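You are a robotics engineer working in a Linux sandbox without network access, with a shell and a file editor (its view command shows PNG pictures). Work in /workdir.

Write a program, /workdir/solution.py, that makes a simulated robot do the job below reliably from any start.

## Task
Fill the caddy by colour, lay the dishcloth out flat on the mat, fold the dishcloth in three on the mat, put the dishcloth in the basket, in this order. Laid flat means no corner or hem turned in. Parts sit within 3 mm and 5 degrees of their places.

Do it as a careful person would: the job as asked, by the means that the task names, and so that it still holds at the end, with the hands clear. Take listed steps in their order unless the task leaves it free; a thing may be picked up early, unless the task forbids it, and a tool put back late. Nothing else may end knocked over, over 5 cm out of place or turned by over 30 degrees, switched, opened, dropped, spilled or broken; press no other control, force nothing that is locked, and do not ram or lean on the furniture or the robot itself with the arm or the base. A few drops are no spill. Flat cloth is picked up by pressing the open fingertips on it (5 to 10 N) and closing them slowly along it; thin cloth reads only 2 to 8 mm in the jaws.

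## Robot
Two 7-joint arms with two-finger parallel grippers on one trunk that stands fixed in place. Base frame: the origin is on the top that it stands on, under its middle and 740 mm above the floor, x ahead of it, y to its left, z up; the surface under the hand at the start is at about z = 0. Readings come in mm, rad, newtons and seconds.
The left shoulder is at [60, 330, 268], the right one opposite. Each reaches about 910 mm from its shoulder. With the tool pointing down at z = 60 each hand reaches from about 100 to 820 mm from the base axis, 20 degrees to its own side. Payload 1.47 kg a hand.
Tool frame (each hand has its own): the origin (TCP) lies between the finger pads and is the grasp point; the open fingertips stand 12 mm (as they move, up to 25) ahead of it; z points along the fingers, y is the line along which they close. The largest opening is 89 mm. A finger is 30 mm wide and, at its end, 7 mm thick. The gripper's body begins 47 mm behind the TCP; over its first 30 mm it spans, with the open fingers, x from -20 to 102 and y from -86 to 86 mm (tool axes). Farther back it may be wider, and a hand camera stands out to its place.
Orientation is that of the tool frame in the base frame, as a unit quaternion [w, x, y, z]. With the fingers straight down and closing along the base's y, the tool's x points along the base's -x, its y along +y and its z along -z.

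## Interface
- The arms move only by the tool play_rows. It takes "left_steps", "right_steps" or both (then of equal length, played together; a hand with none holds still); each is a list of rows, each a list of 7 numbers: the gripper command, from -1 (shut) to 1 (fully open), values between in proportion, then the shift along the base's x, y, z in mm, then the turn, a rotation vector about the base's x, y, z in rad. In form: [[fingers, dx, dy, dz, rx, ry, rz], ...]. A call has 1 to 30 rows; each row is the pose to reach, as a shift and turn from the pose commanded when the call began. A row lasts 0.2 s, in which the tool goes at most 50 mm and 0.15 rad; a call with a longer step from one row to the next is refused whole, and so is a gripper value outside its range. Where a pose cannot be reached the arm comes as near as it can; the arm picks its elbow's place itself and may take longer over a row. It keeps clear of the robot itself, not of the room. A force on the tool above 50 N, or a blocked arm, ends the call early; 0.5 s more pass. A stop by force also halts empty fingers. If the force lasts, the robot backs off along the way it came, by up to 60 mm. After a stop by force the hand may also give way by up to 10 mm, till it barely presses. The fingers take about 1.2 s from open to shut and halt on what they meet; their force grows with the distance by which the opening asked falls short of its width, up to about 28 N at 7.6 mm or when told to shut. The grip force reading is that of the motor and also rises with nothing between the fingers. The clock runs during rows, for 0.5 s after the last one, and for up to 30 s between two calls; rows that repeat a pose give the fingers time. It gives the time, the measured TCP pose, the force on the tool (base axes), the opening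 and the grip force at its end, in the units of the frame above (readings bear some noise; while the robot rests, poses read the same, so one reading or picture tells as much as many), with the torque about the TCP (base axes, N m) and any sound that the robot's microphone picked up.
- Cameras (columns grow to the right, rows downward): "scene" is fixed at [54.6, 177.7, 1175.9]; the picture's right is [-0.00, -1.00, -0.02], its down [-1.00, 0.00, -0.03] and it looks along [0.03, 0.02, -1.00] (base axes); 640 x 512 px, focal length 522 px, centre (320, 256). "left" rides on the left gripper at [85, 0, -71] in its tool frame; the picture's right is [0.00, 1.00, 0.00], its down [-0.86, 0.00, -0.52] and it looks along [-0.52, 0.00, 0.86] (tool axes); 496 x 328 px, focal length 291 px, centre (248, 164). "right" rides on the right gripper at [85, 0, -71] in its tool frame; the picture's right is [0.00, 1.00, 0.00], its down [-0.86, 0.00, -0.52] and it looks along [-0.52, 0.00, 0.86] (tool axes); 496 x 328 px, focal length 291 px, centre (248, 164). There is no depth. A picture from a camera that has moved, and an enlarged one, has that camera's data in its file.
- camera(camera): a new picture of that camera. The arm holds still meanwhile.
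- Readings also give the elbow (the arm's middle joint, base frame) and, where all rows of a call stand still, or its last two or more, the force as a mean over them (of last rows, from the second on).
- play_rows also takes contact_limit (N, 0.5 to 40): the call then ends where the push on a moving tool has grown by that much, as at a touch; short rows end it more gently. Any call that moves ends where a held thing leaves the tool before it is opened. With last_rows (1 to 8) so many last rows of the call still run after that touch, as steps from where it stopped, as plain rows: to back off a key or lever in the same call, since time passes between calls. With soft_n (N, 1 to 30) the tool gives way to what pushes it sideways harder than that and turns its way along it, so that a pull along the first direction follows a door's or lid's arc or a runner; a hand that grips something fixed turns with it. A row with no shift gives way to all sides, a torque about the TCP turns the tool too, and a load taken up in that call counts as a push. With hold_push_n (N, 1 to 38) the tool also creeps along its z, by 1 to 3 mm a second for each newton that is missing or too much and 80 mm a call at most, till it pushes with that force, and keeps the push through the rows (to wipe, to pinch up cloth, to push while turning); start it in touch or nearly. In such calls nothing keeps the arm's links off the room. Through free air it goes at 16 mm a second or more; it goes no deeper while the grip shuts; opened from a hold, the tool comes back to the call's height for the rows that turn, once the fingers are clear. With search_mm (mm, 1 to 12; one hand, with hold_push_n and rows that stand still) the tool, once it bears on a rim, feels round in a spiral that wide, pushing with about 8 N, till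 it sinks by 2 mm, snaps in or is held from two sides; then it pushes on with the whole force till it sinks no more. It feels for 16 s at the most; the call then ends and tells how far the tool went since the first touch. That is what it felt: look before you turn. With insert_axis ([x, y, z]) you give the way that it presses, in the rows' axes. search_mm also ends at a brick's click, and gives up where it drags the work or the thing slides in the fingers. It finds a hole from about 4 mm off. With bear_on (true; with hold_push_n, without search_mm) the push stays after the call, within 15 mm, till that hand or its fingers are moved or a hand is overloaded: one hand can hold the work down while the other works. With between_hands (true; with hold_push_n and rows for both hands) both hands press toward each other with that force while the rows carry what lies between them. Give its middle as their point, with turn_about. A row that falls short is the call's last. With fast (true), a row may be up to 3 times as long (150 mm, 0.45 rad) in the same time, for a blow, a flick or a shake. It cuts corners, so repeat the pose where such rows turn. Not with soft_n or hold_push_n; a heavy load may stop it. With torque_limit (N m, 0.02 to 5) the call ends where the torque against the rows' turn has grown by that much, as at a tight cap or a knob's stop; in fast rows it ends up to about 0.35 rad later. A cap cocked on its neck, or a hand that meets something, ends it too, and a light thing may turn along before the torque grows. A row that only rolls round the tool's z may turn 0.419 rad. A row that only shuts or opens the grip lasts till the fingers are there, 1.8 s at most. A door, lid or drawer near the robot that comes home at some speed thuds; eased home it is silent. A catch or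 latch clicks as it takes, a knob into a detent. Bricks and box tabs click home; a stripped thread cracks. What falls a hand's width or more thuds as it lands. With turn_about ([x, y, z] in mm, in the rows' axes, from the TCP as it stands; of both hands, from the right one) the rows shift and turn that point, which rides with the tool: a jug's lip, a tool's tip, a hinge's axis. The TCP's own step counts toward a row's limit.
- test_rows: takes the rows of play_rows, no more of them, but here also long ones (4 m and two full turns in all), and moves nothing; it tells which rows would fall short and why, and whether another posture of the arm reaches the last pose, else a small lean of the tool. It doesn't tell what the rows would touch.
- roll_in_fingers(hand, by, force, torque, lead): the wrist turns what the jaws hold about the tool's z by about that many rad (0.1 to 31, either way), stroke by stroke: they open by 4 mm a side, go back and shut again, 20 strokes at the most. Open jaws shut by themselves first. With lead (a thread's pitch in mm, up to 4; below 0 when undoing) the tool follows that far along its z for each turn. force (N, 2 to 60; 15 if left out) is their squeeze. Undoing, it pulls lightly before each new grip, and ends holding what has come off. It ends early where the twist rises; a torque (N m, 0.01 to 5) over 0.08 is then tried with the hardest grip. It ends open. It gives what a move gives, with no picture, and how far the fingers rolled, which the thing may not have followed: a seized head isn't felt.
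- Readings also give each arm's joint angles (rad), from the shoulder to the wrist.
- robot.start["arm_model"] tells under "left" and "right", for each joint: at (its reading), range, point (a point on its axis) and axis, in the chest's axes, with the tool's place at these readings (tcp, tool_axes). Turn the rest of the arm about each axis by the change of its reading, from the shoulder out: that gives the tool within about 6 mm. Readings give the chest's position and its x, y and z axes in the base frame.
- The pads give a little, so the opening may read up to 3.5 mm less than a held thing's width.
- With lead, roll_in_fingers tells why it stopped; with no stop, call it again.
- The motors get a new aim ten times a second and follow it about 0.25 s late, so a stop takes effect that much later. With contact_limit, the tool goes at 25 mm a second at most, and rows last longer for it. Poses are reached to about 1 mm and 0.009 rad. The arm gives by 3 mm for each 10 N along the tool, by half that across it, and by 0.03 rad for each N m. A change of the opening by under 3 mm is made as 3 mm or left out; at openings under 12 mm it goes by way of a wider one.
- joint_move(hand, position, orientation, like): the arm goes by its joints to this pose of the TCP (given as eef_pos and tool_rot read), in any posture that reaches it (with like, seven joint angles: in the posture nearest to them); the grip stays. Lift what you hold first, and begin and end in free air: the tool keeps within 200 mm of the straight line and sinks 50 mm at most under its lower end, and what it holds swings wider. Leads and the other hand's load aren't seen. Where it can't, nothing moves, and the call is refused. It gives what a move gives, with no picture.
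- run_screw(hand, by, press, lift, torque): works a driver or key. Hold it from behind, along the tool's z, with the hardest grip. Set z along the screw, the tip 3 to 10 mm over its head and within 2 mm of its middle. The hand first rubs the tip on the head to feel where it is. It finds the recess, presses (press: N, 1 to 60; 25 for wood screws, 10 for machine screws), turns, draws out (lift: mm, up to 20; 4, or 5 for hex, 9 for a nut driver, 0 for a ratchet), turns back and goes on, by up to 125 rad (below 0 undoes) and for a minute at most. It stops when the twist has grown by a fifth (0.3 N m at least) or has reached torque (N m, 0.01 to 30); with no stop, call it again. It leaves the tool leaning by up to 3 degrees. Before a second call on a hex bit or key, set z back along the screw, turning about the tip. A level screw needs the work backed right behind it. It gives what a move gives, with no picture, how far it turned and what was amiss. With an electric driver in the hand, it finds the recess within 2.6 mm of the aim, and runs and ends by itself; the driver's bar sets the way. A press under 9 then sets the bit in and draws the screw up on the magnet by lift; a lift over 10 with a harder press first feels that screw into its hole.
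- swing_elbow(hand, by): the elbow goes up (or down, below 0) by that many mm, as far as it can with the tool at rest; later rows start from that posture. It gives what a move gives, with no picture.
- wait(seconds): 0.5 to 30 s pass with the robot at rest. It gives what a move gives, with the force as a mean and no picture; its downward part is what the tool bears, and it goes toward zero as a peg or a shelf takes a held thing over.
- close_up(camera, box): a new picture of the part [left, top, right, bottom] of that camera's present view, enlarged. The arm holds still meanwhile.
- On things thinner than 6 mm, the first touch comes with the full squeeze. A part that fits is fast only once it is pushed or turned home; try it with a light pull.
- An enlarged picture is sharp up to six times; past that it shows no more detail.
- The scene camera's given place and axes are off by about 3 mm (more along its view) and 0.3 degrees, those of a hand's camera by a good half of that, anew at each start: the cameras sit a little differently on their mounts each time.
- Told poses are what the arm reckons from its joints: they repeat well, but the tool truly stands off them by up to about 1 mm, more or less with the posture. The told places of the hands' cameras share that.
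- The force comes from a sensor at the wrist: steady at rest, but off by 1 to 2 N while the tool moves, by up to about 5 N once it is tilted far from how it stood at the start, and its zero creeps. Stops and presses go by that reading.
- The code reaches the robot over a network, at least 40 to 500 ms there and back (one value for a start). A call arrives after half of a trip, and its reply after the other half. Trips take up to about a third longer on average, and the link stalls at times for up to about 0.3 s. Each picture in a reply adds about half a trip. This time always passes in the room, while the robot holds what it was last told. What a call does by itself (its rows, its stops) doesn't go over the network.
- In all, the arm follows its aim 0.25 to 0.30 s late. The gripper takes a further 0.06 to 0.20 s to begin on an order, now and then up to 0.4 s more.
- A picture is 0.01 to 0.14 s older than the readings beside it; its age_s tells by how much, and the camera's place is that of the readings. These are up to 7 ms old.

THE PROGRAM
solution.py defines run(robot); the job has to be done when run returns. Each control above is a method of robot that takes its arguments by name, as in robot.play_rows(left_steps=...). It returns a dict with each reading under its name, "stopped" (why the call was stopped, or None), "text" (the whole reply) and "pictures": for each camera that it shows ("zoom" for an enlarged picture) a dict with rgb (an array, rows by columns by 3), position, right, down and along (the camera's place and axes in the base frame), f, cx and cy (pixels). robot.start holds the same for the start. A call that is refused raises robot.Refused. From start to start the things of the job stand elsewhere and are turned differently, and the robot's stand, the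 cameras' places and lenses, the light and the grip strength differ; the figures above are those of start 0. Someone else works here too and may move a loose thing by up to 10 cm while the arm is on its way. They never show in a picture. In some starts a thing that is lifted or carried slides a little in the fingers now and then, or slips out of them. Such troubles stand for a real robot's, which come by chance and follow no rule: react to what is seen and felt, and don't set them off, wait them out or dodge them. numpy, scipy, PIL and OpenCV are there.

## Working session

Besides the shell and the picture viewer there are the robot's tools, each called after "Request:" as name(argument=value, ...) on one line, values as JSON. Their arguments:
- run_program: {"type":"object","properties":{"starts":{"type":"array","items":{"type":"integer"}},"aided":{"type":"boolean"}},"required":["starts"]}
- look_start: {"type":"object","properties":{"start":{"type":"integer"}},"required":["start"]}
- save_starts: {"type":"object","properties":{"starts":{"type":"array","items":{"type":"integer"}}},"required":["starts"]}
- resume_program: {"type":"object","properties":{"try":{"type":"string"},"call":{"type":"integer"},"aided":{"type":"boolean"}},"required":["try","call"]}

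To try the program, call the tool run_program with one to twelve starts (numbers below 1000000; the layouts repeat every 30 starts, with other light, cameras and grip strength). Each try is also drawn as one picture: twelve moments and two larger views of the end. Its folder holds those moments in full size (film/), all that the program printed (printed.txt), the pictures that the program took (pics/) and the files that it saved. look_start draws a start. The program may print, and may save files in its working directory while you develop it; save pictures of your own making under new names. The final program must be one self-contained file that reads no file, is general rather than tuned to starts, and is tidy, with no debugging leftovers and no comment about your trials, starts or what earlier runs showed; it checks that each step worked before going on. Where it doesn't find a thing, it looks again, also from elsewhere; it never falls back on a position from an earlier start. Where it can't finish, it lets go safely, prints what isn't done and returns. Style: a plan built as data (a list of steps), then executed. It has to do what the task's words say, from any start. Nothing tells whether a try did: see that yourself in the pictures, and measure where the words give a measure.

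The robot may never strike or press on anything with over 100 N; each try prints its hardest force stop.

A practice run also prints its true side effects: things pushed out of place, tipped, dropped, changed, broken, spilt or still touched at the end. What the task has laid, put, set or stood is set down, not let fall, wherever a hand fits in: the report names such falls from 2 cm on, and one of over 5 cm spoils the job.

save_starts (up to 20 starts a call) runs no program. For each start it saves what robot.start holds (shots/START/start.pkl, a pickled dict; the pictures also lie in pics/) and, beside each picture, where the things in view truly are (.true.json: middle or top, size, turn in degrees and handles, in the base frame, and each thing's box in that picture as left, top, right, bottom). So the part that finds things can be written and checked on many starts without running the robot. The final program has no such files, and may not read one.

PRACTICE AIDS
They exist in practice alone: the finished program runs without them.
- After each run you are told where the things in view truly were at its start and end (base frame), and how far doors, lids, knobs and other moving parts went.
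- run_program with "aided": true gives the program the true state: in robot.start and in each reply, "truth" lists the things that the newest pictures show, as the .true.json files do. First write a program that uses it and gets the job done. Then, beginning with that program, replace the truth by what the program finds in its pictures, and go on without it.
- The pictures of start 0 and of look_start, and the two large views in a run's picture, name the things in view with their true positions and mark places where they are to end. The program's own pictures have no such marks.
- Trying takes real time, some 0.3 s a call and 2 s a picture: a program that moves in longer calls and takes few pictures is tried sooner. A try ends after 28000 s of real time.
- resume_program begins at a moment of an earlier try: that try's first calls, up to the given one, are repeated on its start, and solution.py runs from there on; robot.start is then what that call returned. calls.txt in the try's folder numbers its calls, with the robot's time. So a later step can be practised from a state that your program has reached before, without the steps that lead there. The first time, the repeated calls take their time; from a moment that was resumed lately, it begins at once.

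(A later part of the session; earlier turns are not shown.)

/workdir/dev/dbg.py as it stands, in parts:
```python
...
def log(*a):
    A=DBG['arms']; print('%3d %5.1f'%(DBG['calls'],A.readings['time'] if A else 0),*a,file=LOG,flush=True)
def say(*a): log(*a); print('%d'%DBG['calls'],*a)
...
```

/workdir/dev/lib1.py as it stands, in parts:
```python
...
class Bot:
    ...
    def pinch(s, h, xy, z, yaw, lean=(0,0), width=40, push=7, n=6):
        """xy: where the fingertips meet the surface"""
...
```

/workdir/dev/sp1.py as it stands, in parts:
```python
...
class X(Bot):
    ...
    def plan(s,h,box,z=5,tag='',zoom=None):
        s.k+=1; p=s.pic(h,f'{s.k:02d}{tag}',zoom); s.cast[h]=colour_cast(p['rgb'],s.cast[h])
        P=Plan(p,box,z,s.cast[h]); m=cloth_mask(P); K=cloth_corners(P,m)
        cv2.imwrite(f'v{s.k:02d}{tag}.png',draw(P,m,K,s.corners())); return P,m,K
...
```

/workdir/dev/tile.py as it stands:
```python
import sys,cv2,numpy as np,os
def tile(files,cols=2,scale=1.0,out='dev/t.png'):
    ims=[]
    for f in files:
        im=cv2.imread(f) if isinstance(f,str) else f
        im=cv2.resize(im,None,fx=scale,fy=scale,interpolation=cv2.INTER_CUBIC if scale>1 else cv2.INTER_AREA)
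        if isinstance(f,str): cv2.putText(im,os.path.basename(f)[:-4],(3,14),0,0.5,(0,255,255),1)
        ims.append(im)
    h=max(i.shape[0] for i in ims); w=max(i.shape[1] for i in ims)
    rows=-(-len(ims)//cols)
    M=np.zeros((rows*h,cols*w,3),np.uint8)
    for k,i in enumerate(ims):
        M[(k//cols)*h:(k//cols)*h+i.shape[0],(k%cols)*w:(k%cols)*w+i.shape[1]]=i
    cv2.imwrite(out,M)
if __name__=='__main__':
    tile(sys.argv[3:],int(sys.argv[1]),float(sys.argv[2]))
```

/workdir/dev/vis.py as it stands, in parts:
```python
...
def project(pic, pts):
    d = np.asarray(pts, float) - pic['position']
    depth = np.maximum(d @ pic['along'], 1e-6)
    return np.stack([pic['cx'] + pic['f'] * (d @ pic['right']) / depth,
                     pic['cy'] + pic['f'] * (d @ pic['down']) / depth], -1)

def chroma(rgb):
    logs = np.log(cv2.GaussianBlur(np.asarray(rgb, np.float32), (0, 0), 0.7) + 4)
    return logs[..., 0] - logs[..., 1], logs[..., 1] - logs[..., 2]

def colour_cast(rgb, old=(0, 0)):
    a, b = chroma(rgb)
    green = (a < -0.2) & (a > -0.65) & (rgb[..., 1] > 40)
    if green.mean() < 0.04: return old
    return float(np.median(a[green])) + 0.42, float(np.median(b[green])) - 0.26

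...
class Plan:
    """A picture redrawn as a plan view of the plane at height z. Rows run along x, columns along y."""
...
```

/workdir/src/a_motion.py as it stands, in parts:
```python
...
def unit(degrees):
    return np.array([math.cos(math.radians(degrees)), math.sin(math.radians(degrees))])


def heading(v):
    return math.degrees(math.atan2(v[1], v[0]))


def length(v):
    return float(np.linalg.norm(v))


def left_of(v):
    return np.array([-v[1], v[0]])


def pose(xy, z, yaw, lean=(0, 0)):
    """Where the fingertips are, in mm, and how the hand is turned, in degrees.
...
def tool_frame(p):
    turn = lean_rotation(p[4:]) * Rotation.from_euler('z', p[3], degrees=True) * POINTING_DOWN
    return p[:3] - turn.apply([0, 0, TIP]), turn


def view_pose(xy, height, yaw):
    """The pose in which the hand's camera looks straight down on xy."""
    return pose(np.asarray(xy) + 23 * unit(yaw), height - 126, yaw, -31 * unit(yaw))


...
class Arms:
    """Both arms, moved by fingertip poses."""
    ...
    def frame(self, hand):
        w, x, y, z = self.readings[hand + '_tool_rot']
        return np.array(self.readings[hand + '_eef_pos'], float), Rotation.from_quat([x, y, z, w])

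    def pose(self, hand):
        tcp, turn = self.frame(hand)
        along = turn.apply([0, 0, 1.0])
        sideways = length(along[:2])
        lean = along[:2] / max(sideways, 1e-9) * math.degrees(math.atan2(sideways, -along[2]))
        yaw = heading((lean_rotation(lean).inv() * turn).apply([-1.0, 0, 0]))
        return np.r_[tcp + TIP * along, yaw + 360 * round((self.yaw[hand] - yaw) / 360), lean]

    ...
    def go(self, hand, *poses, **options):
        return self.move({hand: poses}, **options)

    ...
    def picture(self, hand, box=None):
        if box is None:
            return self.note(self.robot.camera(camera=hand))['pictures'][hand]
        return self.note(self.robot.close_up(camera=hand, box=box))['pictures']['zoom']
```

Request:
run_program(starts=[2,7,9,12,14,19,23,24], aided=true)

```text
start 2: the program crashed; ended at 3 s after 3 calls; force stops 0; side effects: none; picture: runs/017_start2/film.png
truly, at the start (base frame, mm): mint tin middle [222.0, -125.0, 36.0], turned 125.0 degrees; assam tin middle [437.0, -134.0, 36.0], turned 47.0 degrees; rooibos tin middle [99.0, -135.0, 36.0], turned 158.0 degrees; camomile tin middle [365.0, -145.0, 36.0], turned 90.0 degrees; jasmine tin middle [291.0, -129.0, 36.0], turned 105.0 degrees; dishcloth middle [264.0, 593.0, 23.0], its own corners [[139.0, 510.0, 9.0], [384.0, 547.0, 13.0], [388.0, 680.0, 9.0], [137.0, 658.0, 9.0]], 32% lying open; cloth basket top [237.0, 595.0, 8.0], turned 92.0 degrees; basket middle [237.0, 595.0, 21.0], turned 92.0 degrees; tea caddy middle [295.0, -225.0, 14.0], turned 90.0 degrees
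truly, at the end (base frame, mm): mint tin middle [222.0, -125.0, 36.0], turned 125.0 degrees; assam tin middle [437.0, -134.0, 36.0], turned 47.0 degrees; rooibos tin middle [99.0, -135.0, 36.0], turned 158.0 degrees; camomile tin middle [365.0, -145.0, 36.0], turned 90.0 degrees; jasmine tin middle [291.0, -129.0, 36.0], turned 105.0 degrees; dishcloth middle [264.0, 593.0, 23.0], its own corners [[139.0, 510.0, 9.0], [384.0, 547.0, 13.0], [388.0, 680.0, 9.0], [137.0, 658.0, 9.0]], 32% lying open; mat top [280.0, 180.0, 3.0], turned 90.0 degrees; cloth basket top [237.0, 595.0, 8.0], turned 92.0 degrees; basket middle [237.0, 595.0, 21.0], turned 92.0 degrees; tea caddy middle [295.0, -225.0, 14.0], turned 90.0 degrees
Traceback (most recent call last):
  File "solution.py", line 249, in run
    xy=np.array(t[0]['middle'][:2]) if t else np.array([110,-130.])
                ~~~~^^^^^^^^^^
KeyError: 'middle'

start 7: the program crashed; ended at 3 s after 3 calls; force stops 0; side effects: none; picture: runs/017_start7/film.png
truly, at the start (base frame, mm): mint tin middle [222.0, -125.0, 36.0], turned 125.0 degrees; assam tin middle [440.0, -130.0, 36.0], turned 47.0 degrees; rooibos tin middle [104.0, -138.0, 36.0], turned -179.0 degrees; camomile tin middle [371.0, -134.0, 36.0], turned 77.0 degrees; jasmine tin middle [311.0, -125.0, 36.0], turned 92.0 degrees; dishcloth middle [308.0, 573.0, 23.0], its own corners [[173.0, 508.0, 9.0], [421.0, 510.0, 13.0], [444.0, 641.0, 9.0], [192.0, 655.0, 9.0]], 32% lying open; mat top [280.0, 180.0, 3.0], turned 90.0 degrees; cloth basket top [282.0, 579.0, 8.0], turned 84.0 degrees; basket middle [282.0, 579.0, 21.0], turned 84.0 degrees
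truly, at the end (base frame, mm): mint tin middle [222.0, -125.0, 36.0], turned 125.0 degrees; assam tin middle [440.0, -130.0, 36.0], turned 47.0 degrees; rooibos tin middle [104.0, -138.0, 36.0], turned -179.0 degrees; camomile tin middle [371.0, -134.0, 36.0], turned 77.0 degrees; jasmine tin middle [311.0, -125.0, 36.0], turned 92.0 degrees; dishcloth middle [308.0, 573.0, 23.0], its own corners [[173.0, 508.0, 9.0], [421.0, 510.0, 13.0], [444.0, 641.0, 9.0], [192.0, 655.0, 9.0]], 32% lying open; mat top [280.0, 180.0, 3.0], turned 90.0 degrees; cloth basket top [282.0, 579.0, 8.0], turned 84.0 degrees; basket middle [282.0, 579.0, 21.0], turned 84.0 degrees; tea caddy middle [295.0, -225.0, 14.0], turned 90.0 degrees
Traceback (most recent call last):
  File "solution.py", line 249, in run
    xy=np.array(t[0]['middle'][:2]) if t else np.array([110,-130.])
                ~~~~^^^^^^^^^^
KeyError: 'middle'

start 9: the program crashed; ended at 2 s after 3 calls; force stops 0; side effects: none; picture: runs/017_start9/film.png
truly, at the start (base frame, mm): mint tin middle [223.0, -125.0, 36.0], turned 123.0 degrees; assam tin middle [440.0, -116.0, 36.0], turned 53.0 degrees; rooibos tin middle [145.0, -124.0, 36.0], turned 157.0 degrees; camomile tin middle [369.0, -126.0, 36.0], turned 72.0 degrees; jasmine tin middle [296.0, -132.0, 36.0], turned 84.0 degrees; dishcloth middle [240.0, 606.0, 23.0], its own corners [[123.0, 512.0, 9.0], [364.0, 570.0, 13.0], [357.0, 703.0, 9.0], [109.0, 660.0, 9.0]], 32% lying open; mat top [280.0, 180.0, 3.0], turned 90.0 degrees; cloth basket top [214.0, 606.0, 8.0], turned 97.0 degrees; basket middle [214.0, 606.0, 21.0], turned 97.0 degrees; tea caddy middle [295.0, -225.0, 14.0], turned 90.0 degrees
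truly, at the end (base frame, mm): mint tin middle [223.0, -125.0, 36.0], turned 123.0 degrees; assam tin middle [440.0, -116.0, 36.0], turned 53.0 degrees; rooibos tin middle [145.0, -124.0, 36.0], turned 157.0 degrees; camomile tin middle [369.0, -126.0, 36.0], turned 72.0 degrees; jasmine tin middle [296.0, -132.0, 36.0], turned 84.0 degrees; dishcloth middle [240.0, 606.0, 23.0], its own corners [[123.0, 512.0, 9.0], [364.0, 570.0, 13.0], [357.0, 703.0, 9.0], [109.0, 660.0, 9.0]], 32% lying open; mat top [280.0, 180.0, 3.0], turned 90.0 degrees; cloth basket top [214.0, 606.0, 8.0], turned 97.0 degrees; basket middle [214.0, 606.0, 21.0], turned 97.0 degrees; tea caddy middle [295.0, -225.0, 14.0], turned 90.0 degrees
Traceback (most recent call last):
  File "solution.py", line 249, in run
    xy=np.array(t[0]['middle'][:2]) if t else np.array([110,-130.])
                ~~~~^^^^^^^^^^
KeyError: 'middle'

start 12: the program crashed; ended at 3 s after 3 calls; force stops 0; side effects: none; picture: runs/017_start12/film.png
truly, at the start (base frame, mm): mint tin middle [222.0, -116.0, 36.0], turned 128.0 degrees; assam tin middle [433.0, -128.0, 36.0], turned 52.0 degrees; rooibos tin middle [121.0, -127.0, 36.0], turned 158.0 degrees; camomile tin middle [363.0, -128.0, 36.0], turned 76.0 degrees; jasmine tin middle [288.0, -135.0, 36.0], turned 96.0 degrees; dishcloth middle [200.0, 603.0, 23.0], its own corners [[88.0, 502.0, 9.0], [326.0, 573.0, 13.0], [311.0, 706.0, 9.0], [65.0, 649.0, 9.0]], 32% lying open; mat top [280.0, 180.0, 3.0], turned 90.0 degrees; cloth basket top [173.0, 601.0, 8.0], turned 100.0 degrees; basket middle [173.0, 601.0, 21.0], turned 100.0 degrees; tea caddy middle [295.0, -225.0, 14.0], turned 90.0 degrees
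truly, at the end (base frame, mm): mint tin middle [222.0, -116.0, 36.0], turned 128.0 degrees; assam tin middle [433.0, -128.0, 36.0], turned 52.0 degrees; rooibos tin middle [121.0, -127.0, 36.0], turned 158.0 degrees; camomile tin middle [363.0, -128.0, 36.0], turned 76.0 degrees; jasmine tin middle [288.0, -135.0, 36.0], turned 96.0 degrees; dishcloth middle [200.0, 603.0, 23.0], its own corners [[88.0, 502.0, 9.0], [326.0, 573.0, 13.0], [311.0, 706.0, 9.0], [65.0, 649.0, 9.0]], 32% lying open; mat top [280.0, 180.0, 3.0], turned 90.0 degrees; cloth basket top [173.0, 601.0, 8.0], turned 100.0 degrees; basket middle [173.0, 601.0, 21.0], turned 100.0 degrees; tea caddy middle [295.0, -225.0, 14.0], turned 90.0 degrees
Traceback (most recent call last):
  File "solution.py", line 249, in run
    xy=np.array(t[0]['middle'][:2]) if t else np.array([110,-130.])
                ~~~~^^^^^^^^^^
KeyError: 'middle'

start 14: the program crashed; ended at 3 s after 3 calls; force stops 0; side effects: none; picture: runs/017_start14/film.png
truly, at the start (base frame, mm): mint tin middle [222.0, -125.0, 36.0], turned 125.0 degrees; assam tin middle [446.0, -120.0, 36.0], turned 46.0 degrees; rooibos tin middle [125.0, -138.0, 36.0], turned 153.0 degrees; camomile tin middle [359.0, -140.0, 36.0], turned 70.0 degrees; jasmine tin middle [295.0, -125.0, 36.0], turned 101.0 degrees; dishcloth middle [201.0, 572.0, 23.0], its own corners [[64.0, 510.0, 9.0], [312.0, 506.0, 13.0], [338.0, 637.0, 9.0], [87.0, 657.0, 9.0]], 32% lying open; cloth basket top [175.0, 578.0, 8.0], turned 82.0 degrees; basket middle [175.0, 578.0, 21.0], turned 82.0 degrees; tea caddy middle [295.0, -225.0, 14.0], turned 90.0 degrees
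truly, at the end (base frame, mm): mint tin middle [222.0, -125.0, 36.0], turned 125.0 degrees; assam tin middle [446.0, -120.0, 36.0], turned 46.0 degrees; rooibos tin middle [125.0, -138.0, 36.0], turned 153.0 degrees; camomile tin middle [359.0, -140.0, 36.0], turned 70.0 degrees; jasmine tin middle [295.0, -125.0, 36.0], turned 101.0 degrees; dishcloth middle [201.0, 572.0, 23.0], its own corners [[64.0, 510.0, 9.0], [312.0, 506.0, 13.0], [338.0, 637.0, 9.0], [87.0, 657.0, 9.0]], 32% lying open; mat top [280.0, 180.0, 3.0], turned 90.0 degrees; cloth basket top [175.0, 578.0, 8.0], turned 82.0 degrees; basket middle [175.0, 578.0, 21.0], turned 82.0 degrees; tea caddy middle [295.0, -225.0, 14.0], turned 90.0 degrees
Traceback (most recent call last):
  File "solution.py", line 249, in run
    xy=np.array(t[0]['middle'][:2]) if t else np.array([110,-130.])
                ~~~~^^^^^^^^^^
KeyError: 'middle'

start 19: the program crashed; ended at 2 s after 3 calls; force stops 0; side effects: none; picture: runs/017_start19/film.png
truly, at the start (base frame, mm): mint tin middle [222.0, -125.0, 36.0], turned 125.0 degrees; assam tin middle [438.0, -137.0, 36.0], turned 52.0 degrees; rooibos tin middle [124.0, -126.0, 36.0], turned 127.0 degrees; camomile tin middle [366.0, -114.0, 36.0], turned 73.0 degrees; jasmine tin middle [301.0, -135.0, 36.0], turned 87.0 degrees; dishcloth middle [213.0, 562.0, 23.0], its own corners [[92.0, 472.0, 9.0], [336.0, 520.0, 13.0], [333.0, 654.0, 9.0], [83.0, 620.0, 9.0]], 33% lying open; mat top [280.0, 180.0, 3.0], turned 90.0 degrees; cloth basket top [186.0, 562.0, 8.0], turned 94.0 degrees; basket middle [186.0, 562.0, 21.0], turned 94.0 degrees; tea caddy middle [295.0, -225.0, 14.0], turned 90.0 degrees
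truly, at the end (base frame, mm): mint tin middle [222.0, -125.0, 36.0], turned 125.0 degrees; assam tin middle [438.0, -137.0, 36.0], turned 52.0 degrees; rooibos tin middle [124.0, -126.0, 36.0], turned 127.0 degrees; camomile tin middle [366.0, -114.0, 36.0], turned 73.0 degrees; jasmine tin middle [301.0, -135.0, 36.0], turned 87.0 degrees; dishcloth middle [213.0, 562.0, 23.0], its own corners [[92.0, 472.0, 9.0], [336.0, 520.0, 13.0], [333.0, 654.0, 9.0], [83.0, 620.0, 9.0]], 33% lying open; mat top [280.0, 180.0, 3.0], turned 90.0 degrees; cloth basket top [186.0, 562.0, 8.0], turned 94.0 degrees; basket middle [186.0, 562.0, 21.0], turned 94.0 degrees; tea caddy middle [295.0, -225.0, 14.0], turned 90.0 degrees
Traceback (most recent call last):
  File "solution.py", line 249, in run
    xy=np.array(t[0]['middle'][:2]) if t else np.array([110,-130.])
                ~~~~^^^^^^^^^^
KeyError: 'middle'

start 23: the program crashed; ended at 3 s after 3 calls; force stops 0; side effects: none; picture: runs/017_start23/film.png
truly, at the start (base frame, mm): mint tin middle [223.0, -122.0, 36.0], turned 137.0 degrees; assam tin middle [440.0, -132.0, 36.0], turned 51.0 degrees; rooibos tin middle [118.0, -115.0, 36.0], turned 150.0 degrees; camomile tin middle [364.0, -138.0, 36.0], turned 97.0 degrees; jasmine tin middle [293.0, -125.0, 36.0], turned 100.0 degrees; dishcloth middle [318.0, 592.0, 23.0], its own corners [[192.0, 509.0, 9.0], [438.0, 543.0, 13.0], [443.0, 677.0, 9.0], [192.0, 658.0, 9.0]], 32% lying open; mat top [280.0, 180.0, 3.0], turned 90.0 degrees; cloth basket top [291.0, 594.0, 8.0], turned 91.0 degrees; basket middle [291.0, 594.0, 21.0], turned 91.0 degrees; tea caddy middle [295.0, -225.0, 14.0], turned 90.0 degrees
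truly, at the end (base frame, mm): mint tin middle [223.0, -122.0, 36.0], turned 137.0 degrees; assam tin middle [440.0, -132.0, 36.0], turned 51.0 degrees; rooibos tin middle [118.0, -115.0, 36.0], turned 150.0 degrees; camomile tin middle [364.0, -138.0, 36.0], turned 97.0 degrees; jasmine tin middle [293.0, -125.0, 36.0], turned 100.0 degrees; dishcloth middle [318.0, 592.0, 23.0], its own corners [[192.0, 509.0, 9.0], [438.0, 543.0, 13.0], [443.0, 677.0, 9.0], [192.0, 658.0, 9.0]], 32% lying open; mat top [280.0, 180.0, 3.0], turned 90.0 degrees; cloth basket top [291.0, 594.0, 8.0], turned 91.0 degrees; basket middle [291.0, 594.0, 21.0], turned 91.0 degrees; tea caddy middle [295.0, -225.0, 14.0], turned 90.0 degrees
Traceback (most recent call last):
  File "solution.py", line 249, in run
    xy=np.array(t[0]['middle'][:2]) if t else np.array([110,-130.])
                ~~~~^^^^^^^^^^
KeyError: 'middle'

start 24: the program crashed; ended at 3 s after 3 calls; force stops 0; side effects: none; picture: runs/017_start24/film.png
truly, at the start (base frame, mm): mint tin middle [222.0, -125.0, 36.0], turned 125.0 degrees; assam tin middle [435.0, -125.0, 36.0], turned 50.0 degrees; rooibos tin middle [132.0, -128.0, 36.0], turned 146.0 degrees; camomile tin middle [364.0, -133.0, 36.0], turned 67.0 degrees; jasmine tin middle [285.0, -136.0, 36.0], turned 92.0 degrees; dishcloth middle [213.0, 594.0, 23.0], its own corners [[68.0, 555.0, 9.0], [312.0, 511.0, 13.0], [359.0, 636.0, 9.0], [114.0, 696.0, 9.0]], 32% lying open; mat top [280.0, 180.0, 3.0], turned 90.0 degrees; cloth basket top [189.0, 604.0, 8.0], turned 73.0 degrees; tea caddy middle [295.0, -225.0, 14.0], turned 90.0 degrees; basket middle [189.0, 604.0, 21.0], turned 73.0 degrees
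truly, at the end (base frame, mm): mint tin middle [222.0, -125.0, 36.0], turned 125.0 degrees; assam tin middle [435.0, -125.0, 36.0], turned 50.0 degrees; rooibos tin middle [132.0, -128.0, 36.0], turned 146.0 degrees; camomile tin middle [364.0, -133.0, 36.0], turned 67.0 degrees; jasmine tin middle [285.0, -136.0, 36.0], turned 92.0 degrees; dishcloth middle [213.0, 594.0, 23.0], its own corners [[68.0, 555.0, 9.0], [312.0, 511.0, 13.0], [359.0, 636.0, 9.0], [114.0, 696.0, 9.0]], 32% lying open; mat top [280.0, 180.0, 3.0], turned 90.0 degrees; cloth basket top [189.0, 604.0, 8.0], turned 73.0 degrees; basket middle [189.0, 604.0, 21.0], turned 73.0 degrees; tea caddy middle [295.0, -225.0, 14.0], turned 90.0 degrees
Traceback (most recent call last):
  File "solution.py", line 249, in run
    xy=np.array(t[0]['middle'][:2]) if t else np.array([110,-130.])
                ~~~~^^^^^^^^^^
KeyError: 'middle'
```

```bash
cd /workdir; python3 dev/tile.py 4 0.9 runs/017_start{2,7,9,12,14,19,23,24}/003_run_r.png runs/017_start{2,12,23,24}/002_run_l.png; python3 - <<'E'
import pickle,glob
for f in sorted(glob.glob('/workdir/runs/017*/003_run_r.pkl')):
    p,t=pickle.load(open(f,'rb')); print(round(p['f']),p['position'],end=' ')
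E
```

```text
291 [ 279.  -170.1  539.6] 291 [ 279.6 -169.9  540. ] 291 [ 279.7 -170.7  540.1] 291 [ 279.2 -170.   539.8] 291 [ 279.  -170.5  540.4] 291 [ 278.9 -170.2  540. ] 291 [ 279.2 -170.2  540.3] 291 [ 279.2 -170.1  539.5] 
```

View /workdir/dev/t.png

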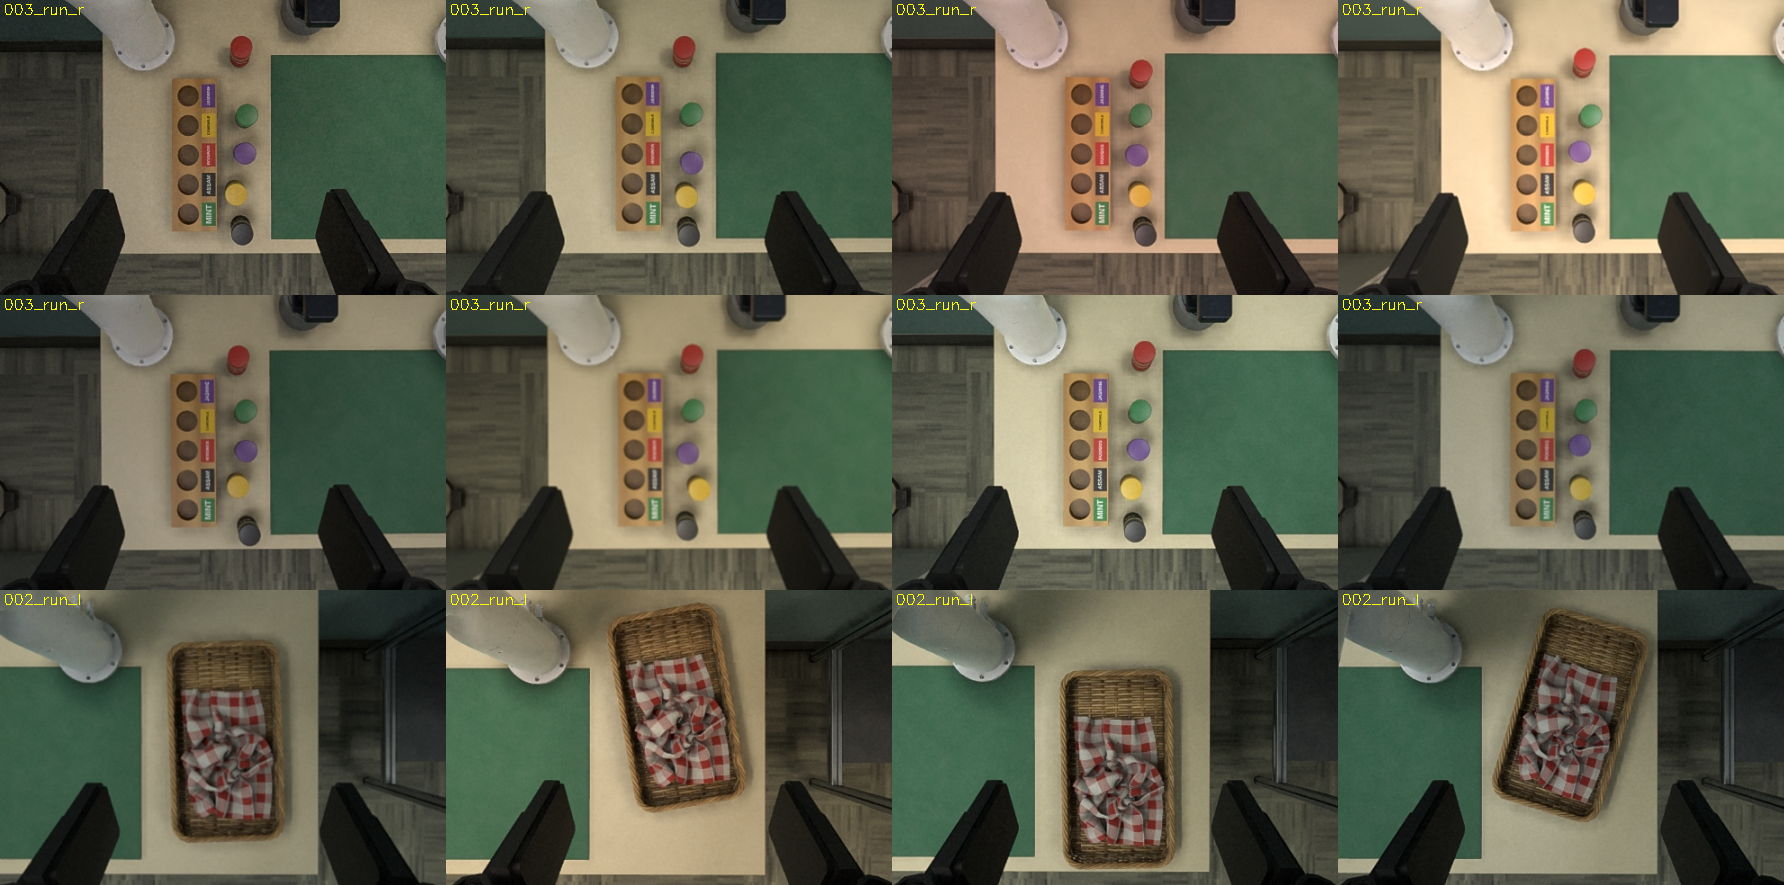

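```bash
cd /workdir; cat > dev/col2.py <<'E'
import pickle,numpy as np,cv2,glob,math
exec(open('dev/vis.py').read())
np.set_printoptions(precision=2,suppress=True,linewidth=220)
R={}
for f in sorted(glob.glob('runs/017*/003_run_r.pkl')):
    p,t=pickle.load(open(f,'rb')); a,b=chroma(p['rgb']); c=colour_cast(p['rgb']); a=a-c[0]; b=b-c[1]
    L=np.log(cv2.GaussianBlur(p['rgb'].astype(np.float32),(0,0),.7).mean(2)+4)
    def at(P,r=2):
        u,v=project(p,P).astype(int); return np.array([np.median(m[v-r:v+r+1,u-r:u+r+1]) for m in (a,b,L)])
    L0=at([280,30,3])[2]
    pts={x['name'][:4]:[*x['centre'][:2],72] for x in t if 'tin' in x['name']}
    for i,n in enumerate(['jasm','camo','rooi','assa','mint']): pts['L'+n]=[179+58*i,-197,28]; 
    pts.update(hole=[295,-237,28],hole0=[179,-237,28],wood=[266,-262,28],wood2=[150,-225,28],table=[300,-340,0],mat=[400,0,3],floor=[300,-480,0])
    for k,P in pts.items(): R.setdefault(k,[]).append(at(P,5 if k[0]=='L' else 2)-[0,0,L0])
    R.setdefault('cast',[]).append([*c,L0])
for k,v in R.items(): v=np.array(v); print(k.ljust(6),'min',v.min(0),'mean',v.mean(0),'max',v.max(0))
f='runs/017_start7/003_run_r.pkl'; p,t=pickle.load(open(f,'rb')); P=Plan(p,(120,470,-300,-150),28)
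im=cv2.resize(P.rgb[...,::-1],None,fx=3,fy=3,interpolation=cv2.INTER_CUBIC)*1.4
p,t=pickle.load(open('runs/003_start0/a_rightz2.pkl','rb')); P=Plan(p,(120,470,-300,-150),28)
im2=cv2.resize(P.rgb[...,::-1],None,fx=3,fy=3,interpolation=cv2.INTER_CUBIC)*1.2
cv2.imwrite('dev/t.png',np.vstack([im.transpose(1,0,2),im2.transpose(1,0,2)]))
E
python3 dev/col2.py
```

```text
mint   min [-0.47  0.32  0.15] mean [-0.42  0.34  0.22] max [-0.38  0.37  0.28]
assa   min [-0.03 -0.03 -0.02] mean [-0.01  0.01  0.05] max [0.   0.04 0.13]
rooi   min [0.83 0.1  0.04] mean [0.89 0.11 0.09] max [0.95 0.12 0.15]
camo   min [0.08 0.72 0.63] mean [0.14 0.77 0.67] max [0.16 0.8  0.7 ]
jasm   min [ 0.21 -0.42  0.32] mean [ 0.22 -0.41  0.35] max [ 0.23 -0.4   0.37]
Ljasm  min [ 0.24 -0.53  0.13] mean [ 0.27 -0.46  0.23] max [ 0.3  -0.35  0.3 ]
Lcamo  min [0.14 1.05 0.49] mean [0.15 1.07 0.54] max [0.16 1.11 0.58]
Lrooi  min [0.61 0.08 0.19] mean [0.72 0.1  0.3 ] max [0.84 0.11 0.41]
Lassa  min [-0.02  0.03 -0.07] mean [-0.01  0.04  0.12] max [-0.01  0.05  0.27]
Lmint  min [-0.27  0.19  0.52] mean [-0.23  0.21  0.58] max [-0.19  0.23  0.64]
hole   min [ 0.18  0.24 -0.01] mean [0.18 0.25 0.08] max [0.19 0.27 0.14]
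hole0  min [ 0.22  0.36 -0.18] mean [ 0.23  0.38 -0.11] max [ 0.25  0.39 -0.05]
wood   min [0.21 0.43 0.35] mean [0.23 0.44 0.43] max [0.24 0.46 0.49]
wood2  min [0.2  0.45 0.33] mean [0.23 0.49 0.4 ] max [0.24 0.51 0.45]
table  min [0.02 0.16 0.73] mean [0.03 0.17 0.81] max [0.04 0.18 0.86]
mat    min [-0.42  0.24  0.05] mean [-0.4   0.25  0.07] max [-0.39  0.26  0.09]
floor  min [-0.02  0.13 -0.15] mean [-0.01  0.16 -0.03] max [0.   0.18 0.08]
cast   min [-0.03 -0.02  4.15] mean [0.05 0.01 4.35] max [0.17 0.05 4.63][ WARN:0@0.403] global loadsave.cpp:1063 imwrite_ Unsupported depth image for selected encoder is fallbacked to CV_8U.
```

View /workdir/dev/t.png

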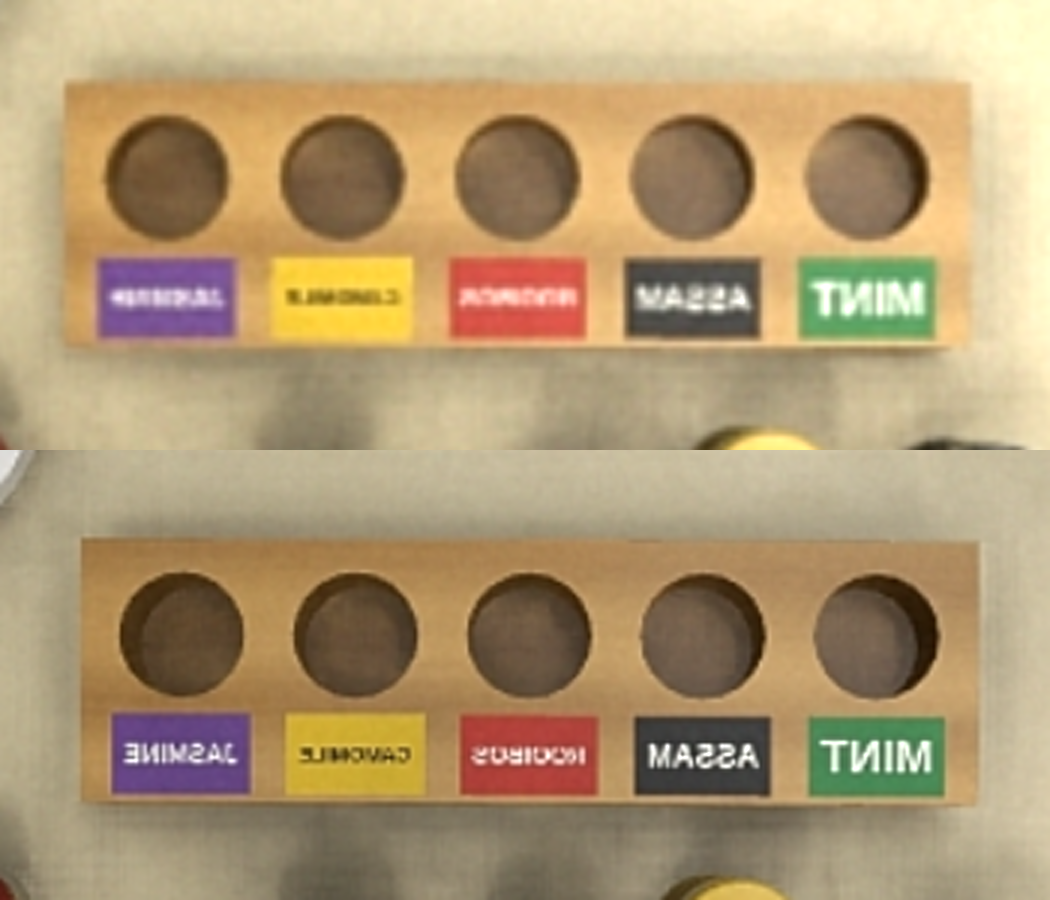

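```bash
cd /workdir; cat >> dev/dbg.py <<'E'
def guarded(f):
    def run(robot):
        try: f(robot)
        except Exception as e:
            import traceback; tb=traceback.extract_tb(e.__traceback__); log(traceback.format_exc()); print('EXC',repr(e)[:200],[(t.name,t.lineno) for t in tb[-3:]])
    return run
E
cat > dev/g1.py <<'E'
def test(a,h,p):
    tcp,turn=a.frame(h); q,r=tool_frame(p)
    t=a.robot.test_rows(**{h+'_steps':[[0.4,*(q-tcp).tolist(),*(r*turn.inv()).as_rotvec().tolist()]]})
    return t
@guarded
def run(robot):
    a=Arms(robot)
    a.go('right',pose((400,-480),350,-60))
    a.go('left',view_pose((280,-170),540,-270)); a.picture('left'); say(a.pose('left'))
    a.go('left',pose((280,-170),160,-180),opening=62); say(a.pose('left'))
    for xy in ((75,-102),(75,-140),(100,-102),(100,-135),(120,-115),(40,-170),(179,-237),(179,-320),(411,-237),(411,-290)):
        for yaw in (-180,-225):
            t=test(a,'left',pose(xy,33,yaw)); say(xy,yaw,t['text'][:170].replace('\n',' '))
    print(t.keys())
    for xy in ((110,-135),(222,-125)):
        a.go('left',pose(np.array(xy)+45*unit(-180),162,-180)); a.picture('left'); say(a.pose('left'))
    a.go('left',pose((179-45,-237),118,-180)); a.picture('left'); say(a.pose('left'))
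E
cat src/a_motion.py dev/dbg.py dev/g1.py > solution.py
```

```text
(no output)
```

Request:
run_program(starts=[12], aided=true)

```text
start 12: the program ran to its end; ended at 29 s after 31 calls; force stops 0; side effects: none; picture: runs/018_start12/film.png
truly, at the start (base frame, mm): mint tin middle [222.0, -116.0, 36.0], turned 128.0 degrees; assam tin middle [433.0, -128.0, 36.0], turned 52.0 degrees; rooibos tin middle [121.0, -127.0, 36.0], turned 158.0 degrees; camomile tin middle [363.0, -128.0, 36.0], turned 76.0 degrees; jasmine tin middle [288.0, -135.0, 36.0], turned 96.0 degrees; dishcloth middle [200.0, 603.0, 23.0], its own corners [[88.0, 502.0, 9.0], [326.0, 573.0, 13.0], [311.0, 706.0, 9.0], [65.0, 649.0, 9.0]], 32% lying open; mat top [280.0, 180.0, 3.0], turned 90.0 degrees; cloth basket top [173.0, 601.0, 8.0], turned 100.0 degrees; basket middle [173.0, 601.0, 21.0], turned 100.0 degrees; tea caddy middle [295.0, -225.0, 14.0], turned 90.0 degrees
truly, at the end (base frame, mm): mint tin middle [222.0, -116.0, 36.0], turned 128.0 degrees; assam tin middle [433.0, -128.0, 36.0], turned 52.0 degrees; rooibos tin middle [121.0, -127.0, 36.0], turned 158.0 degrees; dishcloth middle [200.0, 603.0, 23.0], its own corners [[88.0, 502.0, 9.0], [326.0, 573.0, 13.0], [311.0, 706.0, 9.0], [65.0, 649.0, 9.0]], 32% lying open; mat top [280.0, 180.0, 3.0], turned 90.0 degrees; cloth basket top [173.0, 601.0, 8.0], turned 100.0 degrees; tea caddy middle [295.0, -225.0, 14.0], turned 90.0 degrees
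4 [ 279.5 -147.7  413.7 -270.     0.3  -31. ]
5 [ 281.1 -169.5  160.2 -179.7    0.3    0. ]
5 (75, -102) -180 every row is in reach
5 (75, -102) -225 every row is in reach
5 (75, -140) -180 every row is in reach
5 (75, -140) -225 every row is in reach
5 (100, -102) -180 every row is in reach
5 (100, -102) -225 every row is in reach
5 (100, -135) -180 every row is in reach
5 (100, -135) -225 every row is in reach
5 (120, -115) -180 every row is in reach
5 (120, -115) -225 every row is in reach
5 (40, -170) -180 left hand would fall short: row 1 (row 1: the arm would meet the other arm; short by 68.0 mm and 0.0 rad; no clear posture reaches the last pose from here; it does with t
5 (40, -170) -225 left hand would fall short: row 1 (row 1: the arm would meet the other arm; short by 87.0 mm and 0.262 rad; no clear posture reaches the last pose from here; it does with
5 (179, -237) -180 every row is in reach
5 (179, -237) -225 every row is in reach
5 (179, -320) -180 left hand would fall short: row 1 (row 1: the arm would meet the robot's body; short by 21.0 mm and 0.0 rad; no clear posture reaches the last pose from here; it does wit
5 (179, -320) -225 left hand would fall short: row 1 (row 1: the arm would meet the robot's body; short by 17.0 mm and 0.052 rad; no clear posture reaches the last pose from here)
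5 (411, -237) -180 every row is in reach
5 (411, -237) -225 every row is in reach
5 (411, -290) -180 every row is in reach
5 (411, -290) -225 every row is in reach
dict_keys(['stopped', 'text', 'every row is in reach', 'truth', 'pictures'])
6 SHORT left [  65. -135.  162. -180.    0.    0.] [  89.6 -139.4  162.1 -180.     0.    -0.5]
7 [  89.6 -139.4  162.1 -180.     0.    -0.5]
9 [ 178.2 -124.7  162.2 -180.2   -0.3    0.1]
10 SHORT left [ 134. -237.  118. -180.    0.    0.] [ 146.  -204.6  130.6 -180.1    0.2    0.3]
11 [ 146.  -204.6  130.6 -180.1    0.2    0.3]
```

```bash
cd /workdir; cat > src/b_vision.py <<'E'

# ---------------------------------------------------------------- seeing

# Colours are (log red/green, log green/blue), with each camera's cast taken out by the mat's green.
MAT_GREEN = np.array([-0.42, 0.26])
CADDY_WOOD = np.array([0.23, 0.47])
WICKER = np.array([0.30, 0.60])

MAT_TOP = 3
CLOTH_LENGTH, CLOTH_WIDTH = 420, 280
TIN_RADIUS, TIN_HEIGHT = 20, 72
CADDY_SIZE, CADDY_TOP = (300, 88), 28
HOLE_RADIUS, HOLE_PITCH, HOLE_ROW, LABEL_ROW = 21, 58, -12, 28
BASKET_SIZE, BASKET_RIM, BASKET_FLOOR = (370, 210), 42, 8


def blurred(image, sigma):
    return cv2.GaussianBlur(np.asarray(image, np.float32), (0, 0), sigma)


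def disc(radius):
    return cv2.getStructuringElement(cv2.MORPH_ELLIPSE, (2 * radius + 1,) * 2)


def grown(mask, radius):
    return cv2.dilate(mask.astype(np.uint8), disc(radius)) > 0


def shrunk(mask, radius):
    return cv2.erode(mask.astype(np.uint8), disc(radius)) > 0


def largest_part(mask, weight=None):
    labels, count = ndi.label(mask)
    if not count:
        return mask
    return labels == 1 + np.argmax(ndi.sum(mask if weight is None else weight, labels, range(1, count + 1)))


def colours(picture):
    """Log brightness and the two colour ratios of each pixel."""
    logs = np.log(blurred(picture['rgb'], 0.7) + 4)
    return np.dstack([logs.mean(2), logs[..., 0] - logs[..., 1], logs[..., 1] - logs[..., 2]])


def colour_cast(picture):
    """The camera's cast, from a picture that shows a good part of the mat."""
    ratios = colours(picture)[..., 1:]
    green = ratios[..., 0] < np.percentile(ratios[..., 0], 3) + 0.12
    return np.median(ratios[green], axis=0) - MAT_GREEN


def project(picture, points):
    rays = np.asarray(points, float) - picture['position']
    scale = picture['f'] / np.maximum(rays @ picture['along'], 1e-6)
    return np.stack([picture['cx'] + scale * (rays @ picture['right']),
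                     picture['cy'] + scale * (rays @ picture['down'])], -1)


def own_fingers(picture):
    """The near-black shapes that reach into a hand camera's picture from its lower edge."""
    brightness = blurred(picture['rgb'], 1.5).max(2)
    redness = colours(picture)[..., 1]
    low = (np.arange(len(brightness))[:, None] - picture['cy']) / picture['f'] > 0.08
    dark = (brightness < 0.36 * np.percentile(brightness, 90)) & low & (redness > -0.2) & (redness < 0.5)
    labels = ndi.label(grown(shrunk(dark, 3), 3))[0]
    return grown(np.isin(labels, labels[-1][labels[-1] > 0]), 4)


class Plan:
    """A picture redrawn as a plan of the level z, a cell a millimetre; rows run along x."""

    def __init__(self, picture, cast, middle, half_size, z):
        self.origin = np.round(np.asarray(middle, float) - half_size)
        self.xy = self.origin + np.indices(2 * np.broadcast_to(half_size, 2) + 1).transpose(1, 2, 0)
        pixels = project(picture, np.dstack([self.xy, np.full(self.xy.shape[:2], z)])).astype(np.float32) - 0.5
        redraw = lambda image: cv2.remap(image.astype(np.float32), pixels, None, cv2.INTER_LINEAR)
        self.seen = redraw(~own_fingers(picture)) > 0.99
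        self.colour = redraw(colours(picture) - np.r_[0, cast])

    def at(self, image, points):
        cells = np.moveaxis(np.asarray(points, float) - self.origin, -1, 0)
        if image.ndim == 3:
            return np.stack([ndi.map_coordinates(layer, cells, order=1) for layer in np.moveaxis(image, 2, 0)], -1)
        return ndi.map_coordinates(image.astype(np.float32), cells, order=1)

    def likeness(self, ratios, tolerance):
        return np.exp(-((self.colour[..., 1:] - ratios) ** 2).sum(2) / tolerance ** 2) * self.seen


def fit_shape(plan, likeness, shape, reach, angles):
    """Where a shape (weights over its own coordinates) fits best: middle, long axis and fit from 0 to 1."""
    coarse = blurred(likeness, 1)[::2, ::2]
    cells = np.indices((reach + 1,) * 2).transpose(1, 2, 0) * 2.0 - reach
    def fit(angle):
        weights = shape(cells @ unit(angle), cells @ unit(angle + 90)).astype(np.float32)
        scores = cv2.filter2D(coarse, -1, weights / weights[weights > 0].sum(), borderType=cv2.BORDER_CONSTANT)
        return float(scores.max()), angle, np.unravel_index(scores.argmax(), scores.shape)
    rough = max(map(fit, angles))[1]
    score, angle, cell = max(map(fit, rough + np.arange(-3, 3.1, 0.5)))
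    return plan.origin + 2 * np.array(cell), unit(angle), score


def roundness(plan, points, radius):
    """How clearly a circle of this radius is outlined round each point, on most of its rim."""
    spokes = np.array([unit(angle) for angle in range(0, 360, 10)])
    inner, outer = (plan.at(plan.colour, points[:, None] + spokes * (radius + side)) for side in (-2, 2))
    return np.sort(np.linalg.norm(inner - outer, axis=2), axis=1)[:, 6:24].mean(1)


def centre_circle(plan, near, radius, within):
    """The middle of the clearest circle of this radius within so many mm of a point."""
    for reach, pitch in ((within, 1.0), (1.5, 0.25)):
        steps = np.arange(-reach, reach + pitch / 2, pitch)
        points = near + np.array(list(itertools.product(steps, steps)))
        near = points[np.argmax(roundness(plan, points, radius))]
    return near, float(roundness(plan, near[None], radius)[0])


def find_slots(plan):
    """The caddy's holes, each as its middle and the colour of its label; plan at the caddy's top."""
    def shape(along, across):
        board = (abs(along) < CADDY_SIZE[0] / 2) & (abs(across) < CADDY_SIZE[1] / 2)
        around = (abs(along) < CADDY_SIZE[0] / 2 + 10) & (abs(across) < CADDY_SIZE[1] / 2 + 10) & ~board
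        from_hole = abs((along + HOLE_PITCH / 2) % HOLE_PITCH - HOLE_PITCH / 2)
        hole = np.hypot(from_hole, across - HOLE_ROW) < HOLE_RADIUS
        label = board & (from_hole < 23) & (abs(across - LABEL_ROW) < 13)
        return 1.0 * (board & ~hole & ~label) - around - label
    middle, axis, fit = fit_shape(plan, plan.likeness(CADDY_WOOD, 0.16), shape, 176, range(0, 360, 5))
    if fit < 0.25:
        return []
    slots = []
    for i in range(-2, 3):
        column = middle + i * HOLE_PITCH * axis
        margins = [column + u * axis + (LABEL_ROW + v) * left_of(axis) for u in range(-16, 17, 4) for v in (-9, 9)]
        slots.append((column + HOLE_ROW * left_of(axis), np.median(plan.at(plan.colour, margins), axis=0)[1:]))
    return slots


def find_tin(plan, label_colour):
    """The middle of the lid that has this label's colour, or None; plan at the lids' level."""
    like = plan.likeness(0.8 * label_colour, 0.14 + 0.2 * length(label_colour))
    lid = disc(TIN_RADIUS - 4).astype(np.float32)
    mean = lambda image: cv2.filter2D(image.astype(np.float32), -1, lid / lid.sum())
    brightness = plan.colour[..., 0]
    even = np.exp(-np.maximum(mean(brightness ** 2) - mean(brightness) ** 2, 0) / 0.1 ** 2)
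    fit = (mean(like) * even)[::2, ::2]
    points, fit = plan.xy[::2, ::2][fit > 0.3], fit[fit > 0.3]
    if not len(points):
        return None
    scores = fit * roundness(plan, points, TIN_RADIUS)
    return centre_circle(plan, points[np.argmax(scores)], TIN_RADIUS, 2)[0] if scores.max() > 0.06 else None


def find_basket(plan):
    """The basket's middle and long axis (pointing away from the robot), or None; plan at its rim."""
    def shape(along, across):
        outside = np.maximum(abs(along) - BASKET_SIZE[0] / 2, abs(across) - BASKET_SIZE[1] / 2)
        return 1.0 * ((outside > -14) & (outside < 0)) - ((outside > 0) & (outside < 12))
    middle, axis, fit = fit_shape(plan, plan.likeness(WICKER, 0.25), shape, 232, range(-90, 90, 4))
    return (middle, axis) if fit > 0.2 else None


def find_mat(plan):
    """The mat's lowest and highest x and y, or None."""
    green = largest_part(grown(shrunk(plan.likeness(MAT_GREEN, 0.2) > 0.5, 2), 2) | cloth_mask(plan))
    green &= plan.colour[..., 1] < -0.25
    if green.sum() < 20000:
        return None
    return np.percentile(plan.xy[green], [0.1, 99.9], axis=0)


def cloth_mask(plan):
    """The red and white cloth, told from the mat by its redness and from wood by its lack of yellow."""
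    red, yellow = plan.colour[..., 1], blurred(plan.colour[..., 2], 1)
    not_green = plan.seen & (red > -0.2)
    like = not_green & (yellow < 0.125 + 0.13 * np.clip(red, 0, 1.2)) & (yellow > -0.12)
    checks = like & (red > 0.2)
    like |= not_green & grown(like, 2) & grown(red < -0.3, 3)
    like = shrunk(grown(like, 1), 1) & grown(shrunk(checks, 2), 28)
    labels, count = ndi.label(grown(shrunk(like, 1), 1))
    if not count:
        return labels > 0
    sizes = np.minimum(*(ndi.sum(part, labels, range(1, count + 1)) for part in (checks, red < 0.45)))
    return ndi.binary_fill_holes(labels == 1 + np.argmax(sizes)) & (sizes.max() > 300)


def hull_corners(plan, mask):
    """The corners of the cloth's outline, anticlockwise, each with its angle."""
    hull = cv2.convexHull(np.argwhere(mask).astype(np.int32))
    points = cv2.approxPolyDP(hull, 9, True)[:, 0] + plan.origin
    corners = []
    for before, point, after in zip(np.roll(points, 1, 0), points, np.roll(points, -1, 0)):
        corners.append((point, abs((heading(before - point) - heading(after - point) + 180) % 360 - 180)))
    return corners


def weave_direction(plan, region):
    """The direction of the checks in a region, modulo 90 degrees, as a complex number of size up to 1."""
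    along_x, along_y = np.gradient(blurred(plan.colour[..., 1], 1.5))
    slope = (along_x + 1j * along_y)[region]
    return (slope ** 4 / np.maximum(abs(slope), 1e-9) ** 2).sum() / max((abs(slope) ** 2).sum(), 1e-9)


def hem_point(plan, mask, corner, along, inward, depth):
    """The place on the hem, next to a corner, behind which the cloth is deep enough for a pinch."""
    s, t = np.meshgrid(np.arange(-50.0, 75), np.arange(-50.0, 110), indexing='ij')
    cloth = plan.at(mask, corner + s[..., None] * along + t[..., None] * inward) > 0.5
    deep = ndi.minimum_filter1d(cloth, int(depth) + 4, axis=1, mode='constant').any(1)
    if not deep[:-20].any() or deep[0]:
        return None
    row = np.argmax(deep) + 13
    first = np.argmax(cloth[row - 6:row + 7], axis=1)
    return corner + s[row, 0] * along + t[0, int(np.median(first))] * inward if first.min() > 0 else None

E
cat > dev/tv2.py <<'E'
import pickle,glob,time
exec(open('src/a_motion.py').read()); exec(open('src/b_vision.py').read())
np.set_printoptions(precision=2,suppress=True,linewidth=220)
for f in sorted(glob.glob('runs/017*/003_run_r.pkl'))+glob.glob('runs/018*/004*.pkl'):
    p,t=pickle.load(open(f,'rb')); c=colour_cast(p); t0=time.time()
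    T={x['name'][:4]:np.array(x['centre'][:2]) for x in t if 'tin' in x['name']}
    S=find_slots(Plan(p,c,(270,-170),(260,240),28)); P=Plan(p,c,(270,-170),(260,240),72)
    print(f[9:16],c,S[0][0],S[4][0],[ (find_tin(P,s[1])-T[n]).round(1).tolist() for s,n in zip(S,['jasm','camo','rooi','assa','mint'])],round(time.time()-t0,1))
print([s[1] for s in S])
for f in sorted(glob.glob('runs/017*/002_run_l.pkl')):
    p,t=pickle.load(open(f,'rb')); c=colour_cast(p); B=[x for x in t if x['name']=='basket'][0]
    P=Plan(p,c,(230,590),(290,220),40); m,ax=find_basket(P)
    print(c,m-B['centre'][:2],heading(ax)-B['yaw']+90, np.median(P.at(P.colour,[m+ax*u+left_of(ax)*98*s for u in range(-150,150,5) for s in (-1,1)]),axis=0))
E
python3 dev/tv2.py
```

```text
start12 [0.09 0.02] [ 180.11 -237.01] [ 412.1  -234.99] [[0.0, -1.0], [0.0, 0.0], [3.2, -0.8], [-396.0, -264.0], [-88.2, 50.0]] 1.2
start14 [ 0.02 -0.01] [ 180. -240.] [ 412. -240.] [[1.2, -3.0], [0.8, -3.0], [3.0, -3.0], [-410.5, -272.0], [-87.2, 56.8]] 1.1
start19 [0.05 0.05] [ 178. -236.] [ 410. -236.] [[-1.2, 0.0], [-2.0, -0.5], [1.0, 0.0], [-402.8, -255.0], [204.0, 60.8]] 1.1
start2/ [0.05 0.02] [ 178. -238.] [ 410. -238.] [[-1.0, -2.2], [-2.0, -2.2], [1.0, -2.2], [-402.8, -258.0], [-90.0, 58.2]] 1.0
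start23 [-0. -0.] [ 178.11 -237.01] [ 410.1  -234.99] [[-1.0, -1.0], [-2.0, -1.0], [1.0, -1.0], [-405.0, -260.0], [202.8, 56.2]] 1.1
start24 [-0.03 -0.02] [ 178. -238.] [ 410. -238.] [[-0.2, -0.8], [-1.2, -1.2], [1.0, -0.5], [-398.8, -267.0], [-89.5, 60.0]] 1.0
start7/ [0.02 0.03] [ 176.11 -241.01] [ 408.1  -238.99] [[-3.0, -3.8], [-2.8, -4.0], [-2.0, -3.8], [-405.2, -262.0], [-93.2, 57.2]] 1.0
start9/ [ 0.17 -0.  ] [ 178. -236.] [ 410. -236.] [[-1.0, 1.0], [-1.2, 1.2], [0.0, 0.8], [-401.5, -276.0], [-91.5, 61.2]] 1.0
start12 [0.06 0.04] [ 176. -236.] [ 408. -236.] [[-2.0, 0.2], [-1.8, 1.2], [-1.0, 1.2], [-405.0, -263.0], [-2.0, 1.2]] 1.1
[array([ 0.36, -0.6 ], dtype=float32), array([0.16, 1.16], dtype=float32), array([0.89, 0.14], dtype=float32), array([0.03, 0.07], dtype=float32), array([-0.48,  0.44], dtype=float32)]
[0.06 0.03] [1. 5.] 0.5 [4.55 0.2  0.42]
[-0.02 -0.02] [-1.  6.] 0.5 [4.39 0.19 0.4 ]
[0.02 0.02] [-4.  4.] 1.0 [4.33 0.18 0.39]
[-0. -0.] [-1.  1.] 0.0 [4.44 0.2  0.41]
[-0. -0.] [-1.  4.] 0.5 [4.46 0.19 0.4 ]
[-0.02 -0.02] [-1.  4.] 0.5 [4.42 0.2  0.41]
[0.04 0.01] [-2.  1.] 0.5 [4.56 0.19 0.41]
[0.03 0.02] [-6.  6.] 0.0 [4.5  0.19 0.41]
```

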